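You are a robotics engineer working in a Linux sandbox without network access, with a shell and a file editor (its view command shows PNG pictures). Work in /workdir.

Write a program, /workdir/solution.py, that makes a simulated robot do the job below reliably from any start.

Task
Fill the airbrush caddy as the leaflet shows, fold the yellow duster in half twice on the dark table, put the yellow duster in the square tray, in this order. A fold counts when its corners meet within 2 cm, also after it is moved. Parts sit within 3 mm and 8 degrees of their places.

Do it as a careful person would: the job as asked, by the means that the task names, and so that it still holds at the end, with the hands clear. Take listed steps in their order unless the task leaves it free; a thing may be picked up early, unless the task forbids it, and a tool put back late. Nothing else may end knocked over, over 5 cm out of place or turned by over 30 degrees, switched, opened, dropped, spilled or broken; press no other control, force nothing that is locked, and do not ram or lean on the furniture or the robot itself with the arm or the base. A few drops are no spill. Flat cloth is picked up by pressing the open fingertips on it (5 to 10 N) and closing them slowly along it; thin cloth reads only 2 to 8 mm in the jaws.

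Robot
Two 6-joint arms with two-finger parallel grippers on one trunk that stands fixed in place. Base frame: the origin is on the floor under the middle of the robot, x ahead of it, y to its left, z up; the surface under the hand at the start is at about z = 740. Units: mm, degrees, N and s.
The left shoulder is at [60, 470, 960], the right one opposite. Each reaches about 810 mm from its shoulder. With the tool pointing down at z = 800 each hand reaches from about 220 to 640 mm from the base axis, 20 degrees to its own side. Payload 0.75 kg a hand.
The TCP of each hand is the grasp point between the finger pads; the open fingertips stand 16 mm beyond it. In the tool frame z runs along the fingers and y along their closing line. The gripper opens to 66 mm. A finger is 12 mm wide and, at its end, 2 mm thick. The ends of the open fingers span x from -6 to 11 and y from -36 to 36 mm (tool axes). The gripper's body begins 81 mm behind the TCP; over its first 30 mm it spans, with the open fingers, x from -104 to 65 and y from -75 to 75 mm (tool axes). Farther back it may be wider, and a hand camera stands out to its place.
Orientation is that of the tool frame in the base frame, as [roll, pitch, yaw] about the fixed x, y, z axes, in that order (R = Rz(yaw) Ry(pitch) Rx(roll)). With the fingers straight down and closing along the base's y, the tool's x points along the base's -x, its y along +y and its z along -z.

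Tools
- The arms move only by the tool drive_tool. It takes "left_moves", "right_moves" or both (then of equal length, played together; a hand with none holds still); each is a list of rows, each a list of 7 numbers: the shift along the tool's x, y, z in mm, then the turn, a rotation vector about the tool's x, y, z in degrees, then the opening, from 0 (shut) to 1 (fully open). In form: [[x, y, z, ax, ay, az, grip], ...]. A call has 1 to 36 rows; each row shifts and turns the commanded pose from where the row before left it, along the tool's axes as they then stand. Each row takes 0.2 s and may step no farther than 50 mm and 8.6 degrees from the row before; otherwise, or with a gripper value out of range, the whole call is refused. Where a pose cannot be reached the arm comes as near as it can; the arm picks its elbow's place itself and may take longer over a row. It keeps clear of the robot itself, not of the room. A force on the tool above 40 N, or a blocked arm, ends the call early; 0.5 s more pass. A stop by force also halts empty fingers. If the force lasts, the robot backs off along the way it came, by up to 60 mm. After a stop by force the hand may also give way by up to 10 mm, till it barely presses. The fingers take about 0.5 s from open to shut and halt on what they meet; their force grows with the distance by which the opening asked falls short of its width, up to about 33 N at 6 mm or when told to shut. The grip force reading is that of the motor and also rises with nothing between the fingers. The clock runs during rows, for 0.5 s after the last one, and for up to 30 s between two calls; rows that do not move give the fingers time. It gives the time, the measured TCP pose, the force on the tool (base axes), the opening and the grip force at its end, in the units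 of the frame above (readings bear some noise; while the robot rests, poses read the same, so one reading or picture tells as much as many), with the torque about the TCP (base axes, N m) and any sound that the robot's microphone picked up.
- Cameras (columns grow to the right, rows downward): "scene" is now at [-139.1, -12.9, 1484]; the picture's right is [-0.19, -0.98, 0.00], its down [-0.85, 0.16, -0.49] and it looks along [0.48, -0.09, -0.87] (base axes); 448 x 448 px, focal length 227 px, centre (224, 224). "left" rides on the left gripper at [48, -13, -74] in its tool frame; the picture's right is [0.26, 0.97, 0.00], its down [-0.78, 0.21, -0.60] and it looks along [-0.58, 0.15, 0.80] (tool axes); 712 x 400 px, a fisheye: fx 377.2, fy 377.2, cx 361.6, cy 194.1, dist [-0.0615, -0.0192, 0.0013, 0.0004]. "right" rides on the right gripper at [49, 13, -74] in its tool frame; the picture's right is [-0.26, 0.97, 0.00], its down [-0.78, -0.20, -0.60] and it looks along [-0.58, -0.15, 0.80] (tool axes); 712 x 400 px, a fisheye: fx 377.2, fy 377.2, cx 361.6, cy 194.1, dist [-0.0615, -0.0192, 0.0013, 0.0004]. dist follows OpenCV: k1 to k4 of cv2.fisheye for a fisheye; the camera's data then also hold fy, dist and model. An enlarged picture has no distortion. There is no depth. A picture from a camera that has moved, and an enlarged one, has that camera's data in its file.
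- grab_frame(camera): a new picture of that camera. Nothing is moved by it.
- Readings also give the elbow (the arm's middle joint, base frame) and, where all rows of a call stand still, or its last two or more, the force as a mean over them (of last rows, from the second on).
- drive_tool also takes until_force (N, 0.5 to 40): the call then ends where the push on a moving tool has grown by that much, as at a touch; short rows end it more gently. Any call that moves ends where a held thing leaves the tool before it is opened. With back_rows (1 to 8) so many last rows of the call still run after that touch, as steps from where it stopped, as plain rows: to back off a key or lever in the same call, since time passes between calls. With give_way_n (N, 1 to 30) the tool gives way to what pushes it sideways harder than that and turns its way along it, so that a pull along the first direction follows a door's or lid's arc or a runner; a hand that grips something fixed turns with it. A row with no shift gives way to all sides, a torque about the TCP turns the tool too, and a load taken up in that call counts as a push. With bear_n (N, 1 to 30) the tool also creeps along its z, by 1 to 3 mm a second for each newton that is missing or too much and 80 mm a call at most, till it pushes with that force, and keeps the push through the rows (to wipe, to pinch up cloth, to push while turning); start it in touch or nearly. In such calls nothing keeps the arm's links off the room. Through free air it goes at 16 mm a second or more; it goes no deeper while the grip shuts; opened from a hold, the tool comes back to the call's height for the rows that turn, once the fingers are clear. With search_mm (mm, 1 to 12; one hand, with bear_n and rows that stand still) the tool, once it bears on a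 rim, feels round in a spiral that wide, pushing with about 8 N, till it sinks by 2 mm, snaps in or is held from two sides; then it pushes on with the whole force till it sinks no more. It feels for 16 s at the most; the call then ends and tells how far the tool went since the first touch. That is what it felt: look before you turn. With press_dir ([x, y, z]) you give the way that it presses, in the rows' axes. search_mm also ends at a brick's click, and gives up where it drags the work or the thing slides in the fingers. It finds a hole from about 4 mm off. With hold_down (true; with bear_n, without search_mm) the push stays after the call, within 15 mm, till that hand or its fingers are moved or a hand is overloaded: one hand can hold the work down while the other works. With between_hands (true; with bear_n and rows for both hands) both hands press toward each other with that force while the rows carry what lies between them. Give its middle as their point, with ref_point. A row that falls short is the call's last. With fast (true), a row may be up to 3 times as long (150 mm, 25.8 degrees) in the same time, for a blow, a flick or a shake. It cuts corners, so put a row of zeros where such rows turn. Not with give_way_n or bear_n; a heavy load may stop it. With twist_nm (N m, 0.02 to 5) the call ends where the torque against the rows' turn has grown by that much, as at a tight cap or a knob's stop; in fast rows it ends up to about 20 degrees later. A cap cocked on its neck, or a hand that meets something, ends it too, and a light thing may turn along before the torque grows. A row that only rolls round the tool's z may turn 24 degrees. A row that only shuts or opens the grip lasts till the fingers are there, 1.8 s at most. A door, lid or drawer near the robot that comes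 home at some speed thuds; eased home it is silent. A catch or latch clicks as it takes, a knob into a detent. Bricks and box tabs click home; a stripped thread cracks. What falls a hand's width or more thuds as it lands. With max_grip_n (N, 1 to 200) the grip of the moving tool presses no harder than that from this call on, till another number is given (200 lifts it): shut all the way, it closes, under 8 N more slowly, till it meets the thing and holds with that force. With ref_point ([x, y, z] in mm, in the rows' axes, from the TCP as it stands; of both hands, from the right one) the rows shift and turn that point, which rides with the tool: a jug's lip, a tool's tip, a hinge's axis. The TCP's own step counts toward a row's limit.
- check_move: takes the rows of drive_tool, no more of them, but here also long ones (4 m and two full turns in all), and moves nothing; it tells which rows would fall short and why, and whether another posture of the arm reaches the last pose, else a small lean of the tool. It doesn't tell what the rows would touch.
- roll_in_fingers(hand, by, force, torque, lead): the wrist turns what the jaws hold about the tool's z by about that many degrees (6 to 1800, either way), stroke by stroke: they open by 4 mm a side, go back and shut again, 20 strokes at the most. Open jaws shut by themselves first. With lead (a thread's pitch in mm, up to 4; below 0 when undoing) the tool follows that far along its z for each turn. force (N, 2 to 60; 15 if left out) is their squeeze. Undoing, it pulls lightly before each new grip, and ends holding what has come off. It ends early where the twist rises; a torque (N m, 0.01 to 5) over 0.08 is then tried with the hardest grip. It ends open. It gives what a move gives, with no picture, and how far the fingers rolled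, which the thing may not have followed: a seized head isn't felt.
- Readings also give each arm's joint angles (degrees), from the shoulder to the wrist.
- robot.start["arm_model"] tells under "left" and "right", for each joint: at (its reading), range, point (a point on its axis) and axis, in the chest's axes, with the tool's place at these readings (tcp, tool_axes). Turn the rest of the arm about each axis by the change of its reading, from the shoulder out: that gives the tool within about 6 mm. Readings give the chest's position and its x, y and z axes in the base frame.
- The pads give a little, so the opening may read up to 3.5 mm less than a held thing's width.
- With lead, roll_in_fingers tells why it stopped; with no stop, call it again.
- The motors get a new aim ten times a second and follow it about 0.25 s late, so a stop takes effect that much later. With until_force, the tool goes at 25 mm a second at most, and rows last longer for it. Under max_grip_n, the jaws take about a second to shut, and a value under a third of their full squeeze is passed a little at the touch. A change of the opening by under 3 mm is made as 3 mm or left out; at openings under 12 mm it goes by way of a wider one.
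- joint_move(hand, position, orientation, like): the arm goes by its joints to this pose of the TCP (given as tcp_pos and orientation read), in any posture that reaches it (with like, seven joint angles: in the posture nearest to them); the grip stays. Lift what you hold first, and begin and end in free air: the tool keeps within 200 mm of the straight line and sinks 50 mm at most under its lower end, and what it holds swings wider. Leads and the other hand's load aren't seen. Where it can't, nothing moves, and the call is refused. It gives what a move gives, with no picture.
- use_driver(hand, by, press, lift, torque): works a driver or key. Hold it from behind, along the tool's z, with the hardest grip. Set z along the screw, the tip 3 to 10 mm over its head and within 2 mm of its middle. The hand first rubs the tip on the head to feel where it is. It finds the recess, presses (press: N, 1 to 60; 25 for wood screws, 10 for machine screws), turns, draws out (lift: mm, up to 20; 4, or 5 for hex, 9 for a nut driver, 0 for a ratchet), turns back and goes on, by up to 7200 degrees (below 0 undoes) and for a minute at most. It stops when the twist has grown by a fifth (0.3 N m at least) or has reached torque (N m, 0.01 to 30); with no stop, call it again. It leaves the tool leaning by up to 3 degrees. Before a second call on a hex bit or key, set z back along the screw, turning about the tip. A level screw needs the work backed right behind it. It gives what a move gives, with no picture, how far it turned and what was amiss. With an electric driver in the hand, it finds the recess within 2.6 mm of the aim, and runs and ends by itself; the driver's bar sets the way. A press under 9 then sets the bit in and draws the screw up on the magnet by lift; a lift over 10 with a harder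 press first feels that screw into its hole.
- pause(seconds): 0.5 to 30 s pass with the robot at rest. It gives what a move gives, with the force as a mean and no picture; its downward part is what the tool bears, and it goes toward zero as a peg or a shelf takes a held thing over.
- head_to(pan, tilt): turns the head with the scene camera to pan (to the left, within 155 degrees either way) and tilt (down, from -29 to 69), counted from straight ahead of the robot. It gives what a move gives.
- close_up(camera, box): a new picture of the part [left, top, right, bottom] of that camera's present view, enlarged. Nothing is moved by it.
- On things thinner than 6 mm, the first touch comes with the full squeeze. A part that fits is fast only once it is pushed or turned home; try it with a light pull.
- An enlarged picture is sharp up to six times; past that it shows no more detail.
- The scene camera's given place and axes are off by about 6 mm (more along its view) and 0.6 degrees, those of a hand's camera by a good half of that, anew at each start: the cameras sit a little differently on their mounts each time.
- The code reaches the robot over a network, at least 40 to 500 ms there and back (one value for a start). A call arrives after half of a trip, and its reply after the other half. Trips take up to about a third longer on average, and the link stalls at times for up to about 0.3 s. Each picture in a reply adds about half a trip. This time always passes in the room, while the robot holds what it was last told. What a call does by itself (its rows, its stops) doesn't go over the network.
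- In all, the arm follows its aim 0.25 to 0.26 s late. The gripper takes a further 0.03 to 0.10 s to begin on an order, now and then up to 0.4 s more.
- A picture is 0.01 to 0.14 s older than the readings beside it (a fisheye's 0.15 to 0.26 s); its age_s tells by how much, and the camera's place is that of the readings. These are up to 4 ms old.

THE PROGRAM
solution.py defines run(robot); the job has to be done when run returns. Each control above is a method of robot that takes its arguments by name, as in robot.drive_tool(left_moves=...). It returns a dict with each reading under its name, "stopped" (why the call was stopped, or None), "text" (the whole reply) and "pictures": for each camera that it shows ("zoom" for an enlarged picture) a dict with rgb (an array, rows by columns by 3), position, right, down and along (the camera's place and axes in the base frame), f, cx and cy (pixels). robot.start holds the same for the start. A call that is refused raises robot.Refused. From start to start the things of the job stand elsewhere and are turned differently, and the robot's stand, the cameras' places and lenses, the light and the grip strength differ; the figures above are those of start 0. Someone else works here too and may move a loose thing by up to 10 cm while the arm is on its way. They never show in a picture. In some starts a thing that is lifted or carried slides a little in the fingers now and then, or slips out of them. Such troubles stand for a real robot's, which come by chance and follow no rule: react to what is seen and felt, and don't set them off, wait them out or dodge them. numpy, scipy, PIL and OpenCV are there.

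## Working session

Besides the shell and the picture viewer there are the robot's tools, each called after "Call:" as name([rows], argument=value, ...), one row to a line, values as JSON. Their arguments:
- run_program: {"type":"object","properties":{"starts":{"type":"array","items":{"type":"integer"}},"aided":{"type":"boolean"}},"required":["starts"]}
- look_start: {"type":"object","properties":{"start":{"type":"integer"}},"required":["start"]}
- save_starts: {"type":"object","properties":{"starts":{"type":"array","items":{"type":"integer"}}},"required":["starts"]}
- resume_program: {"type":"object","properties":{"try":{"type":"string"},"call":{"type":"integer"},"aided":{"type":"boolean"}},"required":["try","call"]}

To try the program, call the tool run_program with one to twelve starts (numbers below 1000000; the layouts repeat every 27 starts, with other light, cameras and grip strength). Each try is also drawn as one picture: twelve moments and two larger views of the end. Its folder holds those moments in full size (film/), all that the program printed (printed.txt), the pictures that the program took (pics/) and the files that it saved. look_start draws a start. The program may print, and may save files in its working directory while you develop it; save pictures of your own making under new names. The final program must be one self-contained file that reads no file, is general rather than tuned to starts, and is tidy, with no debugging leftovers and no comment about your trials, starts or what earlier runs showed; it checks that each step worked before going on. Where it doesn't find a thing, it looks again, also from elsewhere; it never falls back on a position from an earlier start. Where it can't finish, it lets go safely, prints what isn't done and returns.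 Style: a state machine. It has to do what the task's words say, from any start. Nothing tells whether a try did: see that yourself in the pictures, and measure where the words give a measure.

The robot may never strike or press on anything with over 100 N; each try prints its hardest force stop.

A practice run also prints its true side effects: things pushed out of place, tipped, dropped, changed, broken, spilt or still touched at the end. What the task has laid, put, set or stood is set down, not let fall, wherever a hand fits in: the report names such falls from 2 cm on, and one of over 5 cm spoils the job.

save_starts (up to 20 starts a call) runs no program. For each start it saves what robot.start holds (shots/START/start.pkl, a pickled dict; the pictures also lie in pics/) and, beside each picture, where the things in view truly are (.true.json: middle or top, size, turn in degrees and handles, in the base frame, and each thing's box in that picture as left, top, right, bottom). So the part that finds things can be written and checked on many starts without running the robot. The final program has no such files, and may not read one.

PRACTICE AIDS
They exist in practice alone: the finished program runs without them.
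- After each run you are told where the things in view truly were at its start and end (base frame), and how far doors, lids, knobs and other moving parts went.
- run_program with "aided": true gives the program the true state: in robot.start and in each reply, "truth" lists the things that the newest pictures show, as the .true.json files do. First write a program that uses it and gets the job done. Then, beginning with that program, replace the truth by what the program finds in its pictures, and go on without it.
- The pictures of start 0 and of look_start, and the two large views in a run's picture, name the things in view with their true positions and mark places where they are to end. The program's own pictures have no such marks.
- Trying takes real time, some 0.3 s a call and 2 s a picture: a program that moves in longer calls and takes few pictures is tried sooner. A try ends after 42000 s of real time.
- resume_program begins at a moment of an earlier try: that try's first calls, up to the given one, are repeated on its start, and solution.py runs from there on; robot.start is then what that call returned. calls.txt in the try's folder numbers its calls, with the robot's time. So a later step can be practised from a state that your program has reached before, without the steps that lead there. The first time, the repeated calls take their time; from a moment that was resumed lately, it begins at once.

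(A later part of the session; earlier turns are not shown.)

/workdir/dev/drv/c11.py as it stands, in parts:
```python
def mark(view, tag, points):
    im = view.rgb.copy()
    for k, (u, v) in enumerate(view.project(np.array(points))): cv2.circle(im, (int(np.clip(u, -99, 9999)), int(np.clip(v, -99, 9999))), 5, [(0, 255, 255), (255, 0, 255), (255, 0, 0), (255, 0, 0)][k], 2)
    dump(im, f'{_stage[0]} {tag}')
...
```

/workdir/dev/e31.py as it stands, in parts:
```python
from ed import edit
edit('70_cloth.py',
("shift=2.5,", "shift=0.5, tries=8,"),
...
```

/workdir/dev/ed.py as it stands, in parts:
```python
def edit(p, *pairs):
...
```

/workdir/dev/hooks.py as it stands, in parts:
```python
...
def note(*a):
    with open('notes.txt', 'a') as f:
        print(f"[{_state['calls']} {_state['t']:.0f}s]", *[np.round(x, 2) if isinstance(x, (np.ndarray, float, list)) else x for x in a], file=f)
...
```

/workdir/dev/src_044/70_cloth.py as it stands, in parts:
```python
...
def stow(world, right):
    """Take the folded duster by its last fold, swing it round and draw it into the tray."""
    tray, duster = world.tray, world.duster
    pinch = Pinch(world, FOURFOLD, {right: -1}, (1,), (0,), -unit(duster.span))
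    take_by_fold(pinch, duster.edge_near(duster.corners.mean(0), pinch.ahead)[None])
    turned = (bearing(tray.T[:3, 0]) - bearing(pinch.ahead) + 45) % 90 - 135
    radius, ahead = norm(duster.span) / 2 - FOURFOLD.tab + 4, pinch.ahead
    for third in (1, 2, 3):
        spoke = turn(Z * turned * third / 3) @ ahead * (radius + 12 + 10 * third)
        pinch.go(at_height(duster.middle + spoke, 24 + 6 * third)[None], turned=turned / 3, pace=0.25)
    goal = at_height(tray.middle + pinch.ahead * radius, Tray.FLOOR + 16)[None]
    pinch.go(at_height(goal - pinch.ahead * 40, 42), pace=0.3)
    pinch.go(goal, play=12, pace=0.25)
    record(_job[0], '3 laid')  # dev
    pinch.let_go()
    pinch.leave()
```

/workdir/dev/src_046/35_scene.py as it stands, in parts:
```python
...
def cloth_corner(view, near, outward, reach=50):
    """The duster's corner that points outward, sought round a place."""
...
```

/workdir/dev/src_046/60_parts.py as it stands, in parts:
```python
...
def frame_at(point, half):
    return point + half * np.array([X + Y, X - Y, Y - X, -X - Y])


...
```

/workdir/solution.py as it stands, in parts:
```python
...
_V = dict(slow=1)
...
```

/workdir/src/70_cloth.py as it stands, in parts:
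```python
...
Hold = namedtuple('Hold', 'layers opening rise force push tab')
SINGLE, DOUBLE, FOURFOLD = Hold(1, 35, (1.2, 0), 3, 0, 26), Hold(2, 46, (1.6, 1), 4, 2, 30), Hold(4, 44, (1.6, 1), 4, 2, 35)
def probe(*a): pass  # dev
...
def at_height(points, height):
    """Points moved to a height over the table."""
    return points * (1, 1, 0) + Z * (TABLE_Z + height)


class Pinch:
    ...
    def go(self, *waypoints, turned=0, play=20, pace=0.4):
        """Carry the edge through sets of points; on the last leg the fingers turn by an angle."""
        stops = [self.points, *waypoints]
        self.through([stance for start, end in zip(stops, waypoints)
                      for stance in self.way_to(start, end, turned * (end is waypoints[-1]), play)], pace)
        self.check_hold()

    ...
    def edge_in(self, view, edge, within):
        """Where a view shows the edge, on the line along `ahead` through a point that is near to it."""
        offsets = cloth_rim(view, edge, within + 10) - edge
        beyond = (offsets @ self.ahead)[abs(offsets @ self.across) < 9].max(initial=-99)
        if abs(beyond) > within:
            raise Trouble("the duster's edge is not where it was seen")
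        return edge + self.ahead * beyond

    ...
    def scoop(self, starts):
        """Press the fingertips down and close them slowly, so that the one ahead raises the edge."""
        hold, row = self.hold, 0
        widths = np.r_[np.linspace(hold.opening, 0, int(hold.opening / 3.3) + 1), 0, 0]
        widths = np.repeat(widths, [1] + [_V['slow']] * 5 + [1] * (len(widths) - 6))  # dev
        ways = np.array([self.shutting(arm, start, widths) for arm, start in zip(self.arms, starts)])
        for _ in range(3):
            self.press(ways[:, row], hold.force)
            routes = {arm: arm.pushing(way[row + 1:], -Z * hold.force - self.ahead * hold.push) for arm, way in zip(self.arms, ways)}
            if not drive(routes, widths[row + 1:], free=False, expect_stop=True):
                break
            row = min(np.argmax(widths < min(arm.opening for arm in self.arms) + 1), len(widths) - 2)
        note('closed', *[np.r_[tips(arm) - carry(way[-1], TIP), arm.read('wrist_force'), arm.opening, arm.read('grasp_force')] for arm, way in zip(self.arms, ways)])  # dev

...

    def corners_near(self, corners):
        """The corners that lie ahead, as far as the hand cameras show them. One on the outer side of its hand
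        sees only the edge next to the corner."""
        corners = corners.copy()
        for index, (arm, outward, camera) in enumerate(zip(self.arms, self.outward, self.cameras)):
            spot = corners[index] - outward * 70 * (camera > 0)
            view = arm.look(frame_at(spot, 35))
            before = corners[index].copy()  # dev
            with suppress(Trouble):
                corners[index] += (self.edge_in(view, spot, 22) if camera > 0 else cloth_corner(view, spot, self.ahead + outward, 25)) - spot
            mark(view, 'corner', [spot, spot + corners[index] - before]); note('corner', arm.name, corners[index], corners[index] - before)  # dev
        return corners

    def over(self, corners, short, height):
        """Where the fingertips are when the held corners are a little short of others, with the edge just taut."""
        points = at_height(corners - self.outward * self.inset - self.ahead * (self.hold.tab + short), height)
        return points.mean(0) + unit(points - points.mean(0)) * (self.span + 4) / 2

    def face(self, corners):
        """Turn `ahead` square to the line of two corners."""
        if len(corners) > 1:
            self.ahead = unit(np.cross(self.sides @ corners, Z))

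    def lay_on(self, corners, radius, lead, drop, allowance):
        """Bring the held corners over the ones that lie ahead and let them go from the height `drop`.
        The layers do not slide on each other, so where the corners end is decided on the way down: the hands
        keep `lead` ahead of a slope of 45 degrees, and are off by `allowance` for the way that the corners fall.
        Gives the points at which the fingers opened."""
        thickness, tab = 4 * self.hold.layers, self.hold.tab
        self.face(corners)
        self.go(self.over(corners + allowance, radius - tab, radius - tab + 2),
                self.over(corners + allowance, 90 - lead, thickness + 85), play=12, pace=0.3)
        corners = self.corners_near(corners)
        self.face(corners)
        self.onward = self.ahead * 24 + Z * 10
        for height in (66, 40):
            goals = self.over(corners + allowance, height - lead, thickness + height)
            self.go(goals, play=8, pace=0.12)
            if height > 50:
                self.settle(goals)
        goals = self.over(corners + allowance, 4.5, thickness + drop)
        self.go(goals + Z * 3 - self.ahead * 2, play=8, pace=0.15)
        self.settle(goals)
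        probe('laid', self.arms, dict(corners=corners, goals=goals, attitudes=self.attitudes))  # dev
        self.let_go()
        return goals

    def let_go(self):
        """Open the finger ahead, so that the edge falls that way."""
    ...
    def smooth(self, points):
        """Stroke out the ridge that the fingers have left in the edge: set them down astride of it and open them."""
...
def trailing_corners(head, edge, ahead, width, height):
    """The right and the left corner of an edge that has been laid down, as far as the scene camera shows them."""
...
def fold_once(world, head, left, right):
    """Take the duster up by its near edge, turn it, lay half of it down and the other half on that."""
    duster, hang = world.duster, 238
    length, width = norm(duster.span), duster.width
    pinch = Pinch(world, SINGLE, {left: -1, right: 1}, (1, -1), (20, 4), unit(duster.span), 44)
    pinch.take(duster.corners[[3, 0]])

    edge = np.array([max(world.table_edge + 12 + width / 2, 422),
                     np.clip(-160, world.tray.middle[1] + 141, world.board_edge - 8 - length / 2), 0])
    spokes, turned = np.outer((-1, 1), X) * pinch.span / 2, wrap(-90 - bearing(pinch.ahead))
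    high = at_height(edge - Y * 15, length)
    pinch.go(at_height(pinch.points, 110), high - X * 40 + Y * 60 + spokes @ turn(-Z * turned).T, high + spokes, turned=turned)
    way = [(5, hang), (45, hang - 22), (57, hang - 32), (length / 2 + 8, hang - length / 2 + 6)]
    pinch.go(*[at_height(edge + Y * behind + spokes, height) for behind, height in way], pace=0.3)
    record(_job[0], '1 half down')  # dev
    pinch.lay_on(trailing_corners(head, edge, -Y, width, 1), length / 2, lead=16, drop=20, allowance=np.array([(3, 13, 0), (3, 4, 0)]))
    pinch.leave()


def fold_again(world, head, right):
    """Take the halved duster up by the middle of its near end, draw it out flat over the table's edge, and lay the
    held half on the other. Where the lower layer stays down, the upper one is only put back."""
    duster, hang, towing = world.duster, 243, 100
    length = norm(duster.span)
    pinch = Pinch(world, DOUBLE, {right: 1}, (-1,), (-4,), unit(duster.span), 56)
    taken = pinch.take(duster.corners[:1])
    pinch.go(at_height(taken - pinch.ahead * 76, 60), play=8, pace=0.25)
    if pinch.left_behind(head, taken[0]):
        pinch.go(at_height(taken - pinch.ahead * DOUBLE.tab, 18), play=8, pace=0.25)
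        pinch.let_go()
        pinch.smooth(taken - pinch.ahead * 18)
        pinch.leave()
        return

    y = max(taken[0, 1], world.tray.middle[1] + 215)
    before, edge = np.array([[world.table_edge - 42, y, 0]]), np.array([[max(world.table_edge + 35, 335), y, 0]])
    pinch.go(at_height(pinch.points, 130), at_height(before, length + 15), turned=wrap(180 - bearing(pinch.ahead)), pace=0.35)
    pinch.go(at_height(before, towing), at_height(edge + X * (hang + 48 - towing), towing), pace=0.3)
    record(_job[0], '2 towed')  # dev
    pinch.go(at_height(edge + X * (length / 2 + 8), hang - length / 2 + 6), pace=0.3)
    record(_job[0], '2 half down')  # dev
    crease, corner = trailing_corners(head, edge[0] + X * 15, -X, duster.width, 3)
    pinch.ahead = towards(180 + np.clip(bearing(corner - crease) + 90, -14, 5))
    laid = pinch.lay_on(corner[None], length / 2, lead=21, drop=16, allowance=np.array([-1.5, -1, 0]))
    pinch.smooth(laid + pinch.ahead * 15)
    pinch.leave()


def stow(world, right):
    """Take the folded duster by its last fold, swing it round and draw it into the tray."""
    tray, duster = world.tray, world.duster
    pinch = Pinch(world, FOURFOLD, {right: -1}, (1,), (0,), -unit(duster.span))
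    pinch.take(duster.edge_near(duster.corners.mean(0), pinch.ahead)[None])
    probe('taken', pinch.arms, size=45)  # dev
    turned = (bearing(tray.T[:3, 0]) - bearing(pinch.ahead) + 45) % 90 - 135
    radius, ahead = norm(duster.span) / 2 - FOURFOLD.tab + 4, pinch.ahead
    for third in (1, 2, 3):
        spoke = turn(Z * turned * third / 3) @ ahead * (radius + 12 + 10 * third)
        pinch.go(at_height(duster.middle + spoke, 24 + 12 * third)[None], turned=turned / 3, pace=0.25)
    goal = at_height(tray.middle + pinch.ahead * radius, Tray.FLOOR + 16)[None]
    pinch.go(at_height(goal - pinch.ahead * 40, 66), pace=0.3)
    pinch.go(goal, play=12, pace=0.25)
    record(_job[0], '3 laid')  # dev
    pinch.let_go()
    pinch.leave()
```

```bash
cd /workdir/dev; python - <<'EOF'
from ed import edit
edit('70_cloth.py',
("        widths = np.repeat(widths, [1] + [_V['slow']] * 5 + [1] * (len(widths) - 6))  # dev\n",""),
("Hold(2, 46, (1.6, 1), 4, 2, 30)","Hold(2, 46, (1.6, 1), 2.5, 2, 30)"),
(("    def corners_near(self, corners):","    def over(self"),'''    def corners_near(self, head, corners):
        """The corners that lie ahead, as the hand cameras show them, or else the scene camera. A camera on the outer
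        side of its hand sees only the edge next to the corner."""
        corners = corners.copy()
        for index, (arm, outward, camera) in enumerate(zip(self.arms, self.outward, self.cameras)):
            spot = corners[index] - outward * 70 * (camera > 0)
            before = corners[index].copy()  # dev
            for look in (arm.look, head.glance):
                view = look(frame_at(spot, 35))
                with suppress(Trouble):
                    found = self.edge_in(view, spot, 22) if camera > 0 else cloth_corner(view, spot, self.ahead + outward, 30)
                    corners[index] += found - spot
                    break
                note('NOT SEEN', look.__name__); mark(view, 'unseen', [spot])  # dev
            mark(view, 'corner', [spot, spot + corners[index] - before]); note('corner', arm.name, corners[index], corners[index] - before)  # dev
        return corners

'''),
("    def lay_on(self, corners, radius, lead, drop, allowance):","    def lay_on(self, head, corners, radius, lead, drop, allowance, peek=0):"),
("        Gives the points at which the fingers opened.","        They lean by `peek` for a look past the fingers. Gives the points at which the fingers opened."),
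("""        self.face(corners)
        self.go(self.over(corners + allowance, radius - tab""","""        self.face(corners)
        self.leans = self.leans + peek
        self.go(self.over(corners + allowance, radius - tab"""),
("""        corners = self.corners_near(corners)
        self.face(corners)
        self.onward = self.ahead * 24 + Z * 10
""","""        corners = self.corners_near(head, corners)
        self.face(corners)
        self.leans, self.onward = self.leans - peek, self.ahead * 24 + Z * 10
"""),
("""    pinch.lay_on(trailing_corners(head, edge, -Y, width, 1), length / 2, lead=16, drop=20, allowance=np.array([(3, 13, 0), (3, 4, 0)]))
""","""    corners = trailing_corners(head, edge, -Y, width, 1)
    pinch.lay_on(head, corners, length / 2, lead=16, drop=20, allowance=np.array([(6.5, 13, 0), (6.5, 4, 0)]))
"""),
("""        pinch.go(at_height(taken - pinch.ahead * DOUBLE.tab, 18), play=8, pace=0.25)
        pinch.let_go()
        pinch.smooth(taken - pinch.ahead * 18)
""","""        pinch.go(at_height(taken - pinch.ahead * (DOUBLE.tab + 8) + pinch.outward * 6, 18), play=8, pace=0.25)
        pinch.let_go()
"""),
("pinch.lay_on(corner[None], length / 2, lead=21, drop=16, allowance=np.array([-1.5, -1, 0]))","pinch.lay_on(head, corner[None], length / 2, lead=21, drop=16, allowance=np.array([-0.5, -2, 0]), peek=8)"),
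("24 + 12 * third","24 + 6 * third"),("pinch.ahead * 40, 66)","pinch.ahead * 40, 42)"),
("    probe('taken', pinch.arms, size=45)  # dev\n",""))
EOF
cat > drv/v.py <<'EOF'
def variant(n):
    global FOURFOLD
    force = (4, 1.5)[n // 27 % 2]
    FOURFOLD = FOURFOLD._replace(force=force)
    note('VARIANT', force)
EOF
python build.py util c11 v; python dry8.py "Pinch.left_behind=lambda *a:0; View.visible=lambda s,p,o:np.ones(len(p),bool)" 0,5,8,18,21,26 2>&1 | cut -c1-420 | tail -20; python -c "print([27*(288+i)+l for i,l in enumerate([0,2,5,8,11,18,19,21,26,0,18,21])])"
```

```text
2964 lines
0 (422, -174) [20,0,[10,46,-35],[-2,32,133]][24,-16,4,0] v[-29,188,162] | [-4,[-17,33,161]][-4,0] v[218,170] | [0,[9,81,-50]][0,0] vNone 247 6
5 (522, -24) [20,4,[20,40,-62],[-4,60,140]][28,-24,16,4] v[-31,183,162] | [-4,[-13,38,149]][-4,0] v[218,190] | [4,[9,84,-52]][4,0] vNone 250 5
8 (522, 26) [16,4,[17,40,-63],[-4,68,143]][24,-8,24,8] v[-34,183,200] | [-4,[-12,45,151]][-4,0] v[218,210] | [16,[17,72,-54]][16,0] vNone 249 6
18 (422, 27) [16,4,[18,29,-57],[-4,58,153]][16,-4,8,4] v[-33,183,169] | [-4,[-16,40,162]][-4,0] v[218,180] | [4,[11,84,-45]][4,0] vNone 248 6
21 (422, -124) [20,4,[13,39,-41],[-6,41,143]][24,-16,4,0] v[-30,183,162] | [-4,[-17,33,161]][-4,0] v[218,170] | [0,[9,81,-50]][0,0] vNone 246 10
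26 (522, -124) [20,4,[15,50,-52],[-5,53,134]][28,-24,16,4] v[-31,183,161] | [-4,[-13,37,148]][-4,0] v[218,180] | [4,[9,82,-53]][4,0] vNone 251 8
[7776, 7805, 7835, 7865, 7895, 7929, 7957, 7986, 8018, 8019, 8064, 8094]
```

```bash
cd /workdir/dev; cat drv/v.py; tail -30 ../runs/047_start7452/notes.txt | cut -c1-300; tail -5 ../runs/047_start7452/printed.txt | cut -c1-300; wc ../solution.py
```

```text
def variant(n):
    global FOURFOLD
    force = (4, 1.5)[n // 27 % 2]
    FOURFOLD = FOURFOLD._replace(force=force)
    note('VARIANT', force)
[91 224s] through [16.    1.96  0.    1.96] [ 0.73  2.3  -0.59 34.6 ] [-0.59 -0.17 -1.48 35.  ]
[93 226s] TRUTH 1 before [[555, -310, 741], [559, -50, 741], [296, -43, 741], [292, -303, 741]] 1.0 742.0 pairs 263.09 263.09 all 371.98
[93 226s] tilts 1.96 0.0 [ 63.  57.  57.  11.  53. -31.  61.  58.  53.  11.  55. -32.]
[93 226s] tilts 1.96 0.0 [ 41.  22. 128.  -4.  31. 134.  39.  23. 125.  -4.  32. 132.]
[94 228s] press [-0.14 -0.5  -1.1   4.   -7.5  13.6 ] [ 0.39  0.97 -1.1   2.5   2.3  11.2 ]
[95 231s] closed [-5.86 -1.88 -0.27  4.3  -7.6   5.9   2.2  31.  ] [-1.74  2.32 -0.06  2.    2.9   7.2   2.5  15.8 ]
[96 233s] through [16.    1.96  0.    1.96] [ 0.01  1.76 -0.47  2.2 ] [ 0.62  1.19 -0.5   2.4 ]
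[99 251s] through [ 20. -40.   4.   4.] [ 0.32  0.23 -3.62  2.  ] [-0.24  2.34 -1.01  2.2 ]
[100 259s] through [16.  0.  8. 16.] [1.16 0.56 2.44 2.  ] [-1.98 -2.19 -1.84  2.2 ]
[100 259s] TRUTH 1 half down [[544, -147, 741], [284, -148, 741], [295, -34, 854], [525, -49, 862]] 0.55 867.0 pairs 156.86 160.89 all 295.87
[101 259s] corner head [ 292.15 -151.96  741.  ] [-0.96  8.04  0.  ]
[101 259s] corner head [ 550.26 -152.37  741.  ] [-0.63  7.63  0.  ]
[102 262s] through [16.  0.  8.  8.] [-0.64  0.28  0.1   2.  ] [-4.94 -0.55 -4.47  2.2 ]
[103 262s] corner left [ 292.17 -143.97  741.  ] [0.01 7.99 0.  ]
[104 262s] corner right [ 553.63 -151.75  741.  ] [3.37 0.63 0.  ]
[105 265s] through [16. -4.  4.  4.] [ 2.29 -3.01  2.04  2.  ] [-0.83  1.79  0.44  2.2 ]
[108 271s] through [20. -4.  4.  0.] [2.06 3.27 0.16 2.  ] [-2.09 -0.69 -7.37  2.2 ]
[109 274s] through [24. -8.  0.  0.] [ 2.24  1.69 -1.43  2.  ] [-0.23  2.02  1.22  2.2 ]
[113 276s] TRUTH 1 laid [[545, -155, 741], [285, -145, 741], [303, -120, 762], [540, -132, 772]] 0.51 777.0 pairs 38.92 37.28 all 260.19
[115 280s] through [24. -8.  0.  0.] [-1.91 -0.09 -2.34 43.9 ] [ 0.   -0.4  -2.92 44.3 ]
[116 283s] through [16.  0.  0.  0.] [-1.89 -2.96  3.67 43.9 ] [ 4.   -4.36  2.55 44.3 ]
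[116 283s] STATE see_duster
[125 294s] tray match 0.999462 [ 434. -452.  740.]
[125 294s]   search tray [-8.62  1.04 -0.01 -0.02  0.02 -0.53] 0.93 120
[125 294s] cloth rumpled [ 292.57 -149.26  551.43 -160.26  557.48  -33.86  292.55  -20.79] [266.66 160.26] 33068.0 True tray [ 425.38 -450.96  750.99]
[125 294s] TRUTH rumpled [[545, -154, 741], [285, -145, 741], [291, -138, 743], [536, -147, 743]] 0.51 755.0 pairs 11.58 9.43 all 260.16
[125 294s] WALL rumpled 23:57:02
[126 294s] notch 0 0
[126 294s] STATE finish
[126 294s] WALL end 23:57:04
Not done: the airbrush is not in the caddy; the moisture trap is not in the caddy; the small colour cup is not in the caddy; the large colour cup is not in the caddy; the needle oil bottle is not in the caddy; the nozzle pot is not in the caddy; the brass hose coupler is not in the caddy; the cleane
  2964  18826 153800 ../solution.py
```

```bash
cd /workdir; cat src/70_cloth.py
```

```text
# ------------------------------------------------------ handling the duster

TIP = np.array([3.5, 0, Fingers.TIP])       # the middle of the fingertips

# How an edge is held. The fingers are set down `opening` apart and press with `force`, the one behind higher by
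# `rise` (open, nearly shut); they shut with `push` against the drag. The edge falls `tab` ahead of them as they open.
Hold = namedtuple('Hold', 'layers opening rise force push tab')
SINGLE, DOUBLE, FOURFOLD = Hold(1, 35, (1.2, 0), 3, 0, 26), Hold(2, 46, (1.6, 1), 2.5, 2, 30), Hold(4, 44, (1.6, 1), 4, 2, 35)
def probe(*a): pass  # dev
record, seen, _job, _stage = probe, probe, [0], ['']  # dev


def tips_at(rotation, point):
    """Tool poses that have the fingertips at a point, for a rotation or a stack of them."""
    T = np.tile(np.eye(4), rotation.shape[:-2] + (1, 1))
    T[..., :3, :3], T[..., :3, 3] = rotation, point - rotation @ TIP
    return T


def tips(arm):
    return carry(arm.T, TIP)


def at_height(points, height):
    """Points moved to a height over the table."""
    return points * (1, 1, 0) + Z * (TABLE_Z + height)


class Pinch:
    """One or two hands that hold an edge of the duster, `inset` from its corners. Their fingers close along `ahead`,
    the way that the edge faces. `sides` tells for each hand whether it is to the left (1) or to the right (-1) of
    that, and `cameras` whether its camera is on its outer (1) or inner side (-1). Points are rows, one for each hand."""
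    LEANS = np.arange(-48, 49, 4.0)
    GAP, STEEPEST = 5, 14

    def __init__(self, world, hold, sides, cameras, leans, ahead, inset=0):
        self.world, self.hold, self.arms, self.sides = world, hold, list(sides), np.array(list(sides.values()))
        self.cameras, self.leans, self.ahead, self.inset = cameras, np.array(leans, float), ahead, inset
        self.attitudes, self.span = None, 0
        self.onward = Z * 5         # how much farther the hands have to be able to go from a stance

    @property
    def tilt(self):
        return np.arctan2(self.hold.rise[0], self.hold.opening) / RAD

    @property
    def across(self):
        return np.cross(Z, self.ahead)

    @property
    def outward(self):
        return np.outer(self.sides, self.across)

    @property
    def poses(self):
        return np.array([arm.T for arm in self.arms])

    @property
    def points(self):
        return np.array([tips(arm) for arm in self.arms])

    def stance(self, points, tilt, play):
        """Tool poses with the fingertips at the points: in reach, clear of each other and near to the last ones.
        They may lean sideways, and differ by about `play` from the wished tilt, which puts the wrist ahead."""
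        attitudes = np.array(list(itertools.product(self.LEANS, self.LEANS if play else [tilt])))
        rotations = turn(Z * bearing(self.ahead)) @ hinge(Y, attitudes[:, 1]) @ hinge(X, attitudes[:, 0])
        ranked = []
        for index, (arm, point) in enumerate(zip(self.arms, points)):
            poses = tips_at(rotations @ pointing(-90 * self.sides[index] * self.cameras[index]), point)
            cost = (((attitudes - (self.leans[index], tilt)) / (6 * len(self.arms), play or 1)) ** 2).sum(1)
            cost += posture_cost(arm, poses) + posture_cost(arm, shifted(poses, self.onward))
            if self.attitudes is not None:
                cost += (((attitudes - self.attitudes[index]) / 20) ** 2).sum(1)
            order, cloud = np.argsort(cost)[:min(150, np.isfinite(cost).sum())], hand_cloud(arm, max(arm.opening, 10))
            if len(order):
                gap = self.world.clearance(shifted(poses[order], Z * 6), cloud, off_walls=8)
                cost[order] += np.maximum(8 - gap, 0) ** 2 / 8
                order = order[gap > 2.5]
            ranked.append([(cost[k], attitudes[k], poses[k], carry(poses[k], cloud)) for k in order])
        for choice in sorted(itertools.product(*ranked), key=lambda choice: sum(option[0] for option in choice))[:3000]:
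            _, attitudes, poses, clouds = zip(*choice)
            if len(clouds) == 1 or cKDTree(clouds[0]).query(clouds[1], distance_upper_bound=22)[0].min() > 22:
                self.attitudes = np.array(attitudes)
                return np.array(poses)
        raise Trouble('the hands do not reach the duster')

    def through(self, stances, pace=0.4, opening=None, free=True):
        """Take the hands through stances, without a halt between them."""
        tip = pose(position=TIP)
        ways = np.array([self.poses, *stances]).swapaxes(0, 1) @ tip
        twists = np.array([list(map(twist_between, way, way[1:])) for way in ways])
        marks = np.r_[0, np.cumsum(np.maximum(norm(twists[..., :3]) / 45, norm(twists[..., 3:]) / 8).max(0) + 0.01)]
        shares = np.interp(eased(int(2 + 1.5 * marks[-1] / pace)) * marks[-1], marks, np.arange(len(marks)))
        legs = np.minimum(shares.astype(int), len(stances) - 1)
        routes = [[twisted(way[leg], twist[leg] * (share - leg)) for leg, share in zip(legs, shares)] for way, twist in zip(ways, twists)]
        drive({arm: arm.route(route @ inverse(tip)) for arm, route in zip(self.arms, routes)}, opening, free)
        note('through', self.attitudes.ravel(), *[np.r_[tips(arm) - way[-1, :3, 3], arm.opening] for arm, way in zip(self.arms, ways)])  # dev

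    def way_to(self, start, end, turned=0, play=20):
        """Stances from one set of points to another, whose line and the fingers turn by an angle on the way."""
        count = int(max(norm(end - start).max() / 45, abs(turned) / 12)) + 1
        stances, spokes = [], start - start.mean(0)
        rest = end - start.mean(0) - spokes @ turn(Z * turned).T
        for share in np.arange(1, count + 1) / count:
            self.ahead = turn(Z * turned / count) @ self.ahead
            stances.append(self.stance(start.mean(0) + spokes @ turn(Z * turned * share).T + rest * share, 0, play))
        return stances

    def go(self, *waypoints, turned=0, play=20, pace=0.4):
        """Carry the edge through sets of points; on the last leg the fingers turn by an angle."""
        stops = [self.points, *waypoints]
        self.through([stance for start, end in zip(stops, waypoints)
                      for stance in self.way_to(start, end, turned * (end is waypoints[-1]), play)], pace)
        self.check_hold()

    def settle(self, points, within=2):
        settle(dict(zip(self.arms, points)), TIP, within, 2, 1)

    def check_hold(self):
        if min(arm.opening for arm in self.arms) < 0.4:
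            raise Trouble('the duster is not in the fingers')

    def standing(self, T, point, opening):
        """A tool pose, shifted so that the fingertip ahead stands with its inner edge at a point."""
        side = np.sign(T[:3, 1] @ self.ahead)
        T = tips_at(T[:3, :3], point - T[:3, 1] * side * opening / 2)
        sole = carry(T, [(x, side * (opening / 2 + y), Fingers.TIP) for x in (-2, 9) for y in (0, 2)])
        return shifted(T, Z * (point[2] - sole[:, 2].min()))

    def footing(self, edges):
        """Tool poses with the open fingers astride points of the edge, the one ahead just outside of it."""
        opening = self.hold.opening
        middles = at_height(edges + self.ahead * (self.GAP - opening / 2), 2 + self.hold.rise[0] / 2)
        return np.array([self.standing(T, at_height(edge + self.ahead * self.GAP, 0), opening)
                         for T, edge in zip(self.stance(middles, self.tilt, 0), edges)])

    def edge_in(self, view, edge, within):
        """Where a view shows the edge, on the line along `ahead` through a point that is near to it."""
        offsets = cloth_rim(view, edge, within + 10) - edge
        beyond = (offsets @ self.ahead)[abs(offsets @ self.across) < 9].max(initial=-99)
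        if abs(beyond) > within:
            raise Trouble("the duster's edge is not where it was seen")
        return edge + self.ahead * beyond

    def edge_seen(self, arm, edge, outward):
        """Where exactly to take the edge, as the hand camera sees it and, if that is in its view, the corner."""
        edge = at_height(edge, self.hold.layers)
        view, corner = arm.look(frame_at(edge + outward * self.inset / 2, 35 + self.inset / 2)), edge + outward * self.inset
        before = edge  # dev
        if self.inset and view.visible(corner + np.outer((0, 4, 8), self.ahead + outward), []).all():
            corner = cloth_corner(view, corner, self.ahead + outward, 22)
            edge = edge + outward * ((corner - edge) @ outward - self.inset)
        edge = self.edge_in(view, edge, 30)
        mark(view, 'edge', [before, edge, edge + outward * self.inset]); note('edge', arm.name, edge - before)  # dev
        return edge

    def take(self, corners):
        """Pinch the edge and lift it a little. Gives the points at which it was taken."""
        edges, self.onward = corners - self.outward * self.inset, Z * 35
        footing = self.footing(edges)
        for arm, T in zip(self.arms, shifted(footing, -footing[:, :3, 2] * 40)):
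            travel(self.world, arm, T, arm.WIDEST)
        edges = np.array([self.edge_seen(*each) for each in zip(self.arms, edges, self.outward)])
        over = shifted(self.footing(edges), Z * (8 + self.hold.layers))
        self.through([shifted(over, Z)], 0.3, self.hold.opening)
        for arm, T in zip(self.arms, over):
            arm.settle(T, TIP, tries=0)
        self.settle((over @ np.r_[TIP, 1])[:, :3], 1.2)
        self.leans, self.span = self.attitudes[:, 0], norm(edges[0] - edges[-1])
        record(_job[0], f'{_stage[0]} before', dict(edges=edges, set=dict(lean=self.leans[0])))  # dev
        self.scoop(at_height(edges + self.ahead * self.GAP, 0))
        self.through([shifted(self.poses, Z * 20)], 0.15, 0, False)
        self.onward = Z * 5
        self.check_hold()
        return edges

    def press(self, poses, force):
        """Set the fingertips down at poses and press them on."""
        drive({arm: np.vstack([arm.route(straight(arm.T, T, count=3)), arm.pushing([T], -Z * force)])
               for arm, T in zip(self.arms, poses)}, free=False, max_grip_n=200)
        note('press', *[np.r_[tips(arm) - carry(T, TIP), arm.read('wrist_force')] for arm, T in zip(self.arms, poses)])  # dev

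    def shutting(self, arm, start, widths):
        """The poses of a hand whose finger ahead goes the whole way while the jaws shut. It tilts so that both
        fingertips stay down, as far as the arm's joints allow."""
        rises = np.interp(widths, (12, self.hold.opening), self.hold.rise[::-1])
        tilts = np.clip(np.arctan2(rises, np.maximum(widths, 1)) / RAD, self.tilt, self.STEEPEST) - self.tilt
        for most in np.linspace(tilts[-1], 0, 6):
            poses = np.array([self.standing(pose(turn(self.across * min(tilt, most))) @ arm.T,
                                            start - self.ahead * (self.hold.opening - max(width, 3)), width)
                              for width, tilt in zip(widths, tilts)])
            if (arm.margin(arm.calibration.joints(poses)) > (0, 0.5, 1, 0, 7, 0)).all():
                break
        note('tilts', self.tilt, most, arm.calibration.joints(poses)[[0, -1]].round().ravel())  # dev
        return poses

    def scoop(self, starts):
        """Press the fingertips down and close them slowly, so that the one ahead raises the edge."""
        hold, row = self.hold, 0
        widths = np.r_[np.linspace(hold.opening, 0, int(hold.opening / 3.3) + 1), 0, 0]
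        ways = np.array([self.shutting(arm, start, widths) for arm, start in zip(self.arms, starts)])
        for _ in range(3):
            self.press(ways[:, row], hold.force)
            routes = {arm: arm.pushing(way[row + 1:], -Z * hold.force - self.ahead * hold.push) for arm, way in zip(self.arms, ways)}
            if not drive(routes, widths[row + 1:], free=False, expect_stop=True):
                break
            row = min(np.argmax(widths < min(arm.opening for arm in self.arms) + 1), len(widths) - 2)
        note('closed', *[np.r_[tips(arm) - carry(way[-1], TIP), arm.read('wrist_force'), arm.opening, arm.read('grasp_force')] for arm, way in zip(self.arms, ways)])  # dev

    def left_behind(self, head, edge):
        """Whether some of the cloth still lies where the edge has been taken from."""
        view = head.glance(frame_at(edge - self.ahead * 30, 90))
        offsets = cloth_rim(view, edge, 120) - edge
        inward = -(offsets @ self.ahead)[abs(offsets @ self.outward[0] - 25) < 22].max(initial=-120)
        mark(view, 'under', [edge, edge - self.ahead * inward]); note('under', inward); record(_job[0], '2 taken', dict(under=inward))  # dev
        return inward < 55

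    def corners_near(self, head, corners):
        """The corners that lie ahead, as the hand cameras show them, or else the scene camera. A camera on the outer
        side of its hand sees only the edge next to the corner."""
        corners = corners.copy()
        for index, (arm, outward, camera) in enumerate(zip(self.arms, self.outward, self.cameras)):
            spot = corners[index] - outward * 70 * (camera > 0)
            before = corners[index].copy()  # dev
            for look in (arm.look, head.glance):
                view = look(frame_at(spot, 35))
                with suppress(Trouble):
                    found = self.edge_in(view, spot, 22) if camera > 0 else cloth_corner(view, spot, self.ahead + outward, 30)
                    corners[index] += found - spot
                    break
                note('NOT SEEN', look.__name__); mark(view, 'unseen', [spot])  # dev
            mark(view, 'corner', [spot, spot + corners[index] - before]); note('corner', arm.name, corners[index], corners[index] - before)  # dev
        return corners

    def over(self, corners, short, height):
        """Where the fingertips are when the held corners are a little short of others, with the edge just taut."""
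        points = at_height(corners - self.outward * self.inset - self.ahead * (self.hold.tab + short), height)
        return points.mean(0) + unit(points - points.mean(0)) * (self.span + 4) / 2

    def face(self, corners):
        """Turn `ahead` square to the line of two corners."""
        if len(corners) > 1:
            self.ahead = unit(np.cross(self.sides @ corners, Z))

    def lay_on(self, head, corners, radius, lead, drop, allowance, peek=0):
        """Bring the held corners over the ones that lie ahead and let them go from the height `drop`.
        The layers do not slide on each other, so where the corners end is decided on the way down: the hands
        keep `lead` ahead of a slope of 45 degrees, and are off by `allowance` for the way that the corners fall.
        They lean by `peek` for a look past the fingers. Gives the points at which the fingers opened."""
        thickness, tab = 4 * self.hold.layers, self.hold.tab
        self.face(corners)
        self.leans = self.leans + peek
        self.go(self.over(corners + allowance, radius - tab, radius - tab + 2),
                self.over(corners + allowance, 90 - lead, thickness + 85), play=12, pace=0.3)
        corners = self.corners_near(head, corners)
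        self.face(corners)
        self.leans, self.onward = self.leans - peek, self.ahead * 24 + Z * 10
        for height in (66, 40):
            goals = self.over(corners + allowance, height - lead, thickness + height)
            self.go(goals, play=8, pace=0.12)
            if height > 50:
                self.settle(goals)
        goals = self.over(corners + allowance, 4.5, thickness + drop)
        self.go(goals + Z * 3 - self.ahead * 2, play=8, pace=0.15)
        self.settle(goals)
        probe('laid', self.arms, dict(corners=corners, goals=goals, attitudes=self.attitudes))  # dev
        self.let_go()
        return goals

    def let_go(self):
        """Open the finger ahead, so that the edge falls that way."""
        widths = np.linspace(0, 44, 4)[1:]
        along = Z * abs(self.poses[:, 2:3, 1]) + self.ahead * 0.6
        ways = [np.array([shifted(T, way * (width - 4) / 2) for width in widths]) for T, way in zip(self.poses, along)]
        drive({arm: arm.route(way) for arm, way in zip(self.arms, ways)}, widths, False)
        self.onward = Z * 5
        self.through([shifted(self.poses, Z * 18)], 0.2)

    def smooth(self, points):
        """Stroke out the ridge that the fingers have left in the edge: set them down astride of it and open them."""
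        widths, points = np.linspace(43, Arm.WIDEST, 8), at_height(points, 3)
        record(_job[0], '2 left')  # dev
        self.through(self.way_to(self.points, at_height(points, 45), 90, play=6), opening=widths[0])
        poses = np.array([self.standing(T, point + self.ahead * widths[0] / 2, widths[0])
                          for T, point in zip(self.stance(points, 0, 0), points)])
        self.through([shifted(poses, Z * 9)], 0.2)
        self.press(poses, 2)
        drive({arm: arm.pushing([T] * len(widths), -Z * 2) for arm, T in zip(self.arms, poses)}, widths, False)
        self.through([shifted(self.poses, Z * 22)], 0.2)

    def leave(self):
        up = self.points + Z * 30
        aside = up + Z * 30 + [Y * 70 * arm.side for arm in self.arms]
        self.through(self.way_to(self.points, up, play=8) + self.way_to(up, aside, play=8))


def trailing_corners(head, edge, ahead, width, height):
    """The right and the left corner of an edge that has been laid down, as far as the scene camera shows them."""
    view = head.glance(frame_at(at_height(edge, 0), width / 2 + 50))
    outwards = np.outer((-1, 1), np.cross(Z, ahead))
    corners = at_height(edge + outwards * width / 2, height)
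    for index, outward in enumerate(outwards):
        before = corners[index].copy()  # dev
        with suppress(Trouble):
            corners[index] = cloth_corner(view, corners[index], ahead + outward, 55)
        mark(view, 'corner', [before, corners[index]]); note('corner', 'head', corners[index], corners[index] - before)  # dev
    return corners


def fold_once(world, head, left, right):
    """Take the duster up by its near edge, turn it, lay half of it down and the other half on that."""
    duster, hang = world.duster, 238
    length, width = norm(duster.span), duster.width
    pinch = Pinch(world, SINGLE, {left: -1, right: 1}, (1, -1), (20, 4), unit(duster.span), 44)
    pinch.take(duster.corners[[3, 0]])

    edge = np.array([max(world.table_edge + 12 + width / 2, 422),
                     np.clip(-160, world.tray.middle[1] + 141, world.board_edge - 8 - length / 2), 0])
    spokes, turned = np.outer((-1, 1), X) * pinch.span / 2, wrap(-90 - bearing(pinch.ahead))
    high = at_height(edge - Y * 15, length)
    pinch.go(at_height(pinch.points, 110), high - X * 40 + Y * 60 + spokes @ turn(-Z * turned).T, high + spokes, turned=turned)
    way = [(5, hang), (45, hang - 22), (57, hang - 32), (length / 2 + 8, hang - length / 2 + 6)]
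    pinch.go(*[at_height(edge + Y * behind + spokes, height) for behind, height in way], pace=0.3)
    record(_job[0], '1 half down')  # dev
    corners = trailing_corners(head, edge, -Y, width, 1)
    pinch.lay_on(head, corners, length / 2, lead=16, drop=20, allowance=np.array([(6.5, 13, 0), (6.5, 4, 0)]))
    pinch.leave()


def fold_again(world, head, right):
    """Take the halved duster up by the middle of its near end, draw it out flat over the table's edge, and lay the
    held half on the other. Where the lower layer stays down, the upper one is only put back."""
    duster, hang, towing = world.duster, 243, 100
    length = norm(duster.span)
    pinch = Pinch(world, DOUBLE, {right: 1}, (-1,), (-4,), unit(duster.span), 56)
    taken = pinch.take(duster.corners[:1])
    pinch.go(at_height(taken - pinch.ahead * 76, 60), play=8, pace=0.25)
    if pinch.left_behind(head, taken[0]):
        pinch.go(at_height(taken - pinch.ahead * (DOUBLE.tab + 8) + pinch.outward * 6, 18), play=8, pace=0.25)
        pinch.let_go()
        pinch.leave()
        return

    y = max(taken[0, 1], world.tray.middle[1] + 215)
    before, edge = np.array([[world.table_edge - 42, y, 0]]), np.array([[max(world.table_edge + 35, 335), y, 0]])
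    pinch.go(at_height(pinch.points, 130), at_height(before, length + 15), turned=wrap(180 - bearing(pinch.ahead)), pace=0.35)
    pinch.go(at_height(before, towing), at_height(edge + X * (hang + 48 - towing), towing), pace=0.3)
    record(_job[0], '2 towed')  # dev
    pinch.go(at_height(edge + X * (length / 2 + 8), hang - length / 2 + 6), pace=0.3)
    record(_job[0], '2 half down')  # dev
    crease, corner = trailing_corners(head, edge[0] + X * 15, -X, duster.width, 3)
    pinch.ahead = towards(180 + np.clip(bearing(corner - crease) + 90, -14, 5))
    laid = pinch.lay_on(head, corner[None], length / 2, lead=21, drop=16, allowance=np.array([-0.5, -2, 0]), peek=8)
    pinch.smooth(laid + pinch.ahead * 15)
    pinch.leave()


def stow(world, right):
    """Take the folded duster by its last fold, swing it round and draw it into the tray."""
    tray, duster = world.tray, world.duster
    pinch = Pinch(world, FOURFOLD, {right: -1}, (1,), (0,), -unit(duster.span))
    pinch.take(duster.edge_near(duster.corners.mean(0), pinch.ahead)[None])
    turned = (bearing(tray.T[:3, 0]) - bearing(pinch.ahead) + 45) % 90 - 135
    radius, ahead = norm(duster.span) / 2 - FOURFOLD.tab + 4, pinch.ahead
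    for third in (1, 2, 3):
        spoke = turn(Z * turned * third / 3) @ ahead * (radius + 12 + 10 * third)
        pinch.go(at_height(duster.middle + spoke, 24 + 6 * third)[None], turned=turned / 3, pace=0.25)
    goal = at_height(tray.middle + pinch.ahead * radius, Tray.FLOOR + 16)[None]
    pinch.go(at_height(goal - pinch.ahead * 40, 42), pace=0.3)
    pinch.go(goal, play=12, pace=0.25)
    record(_job[0], '3 laid')  # dev
    pinch.let_go()
    pinch.leave()
```

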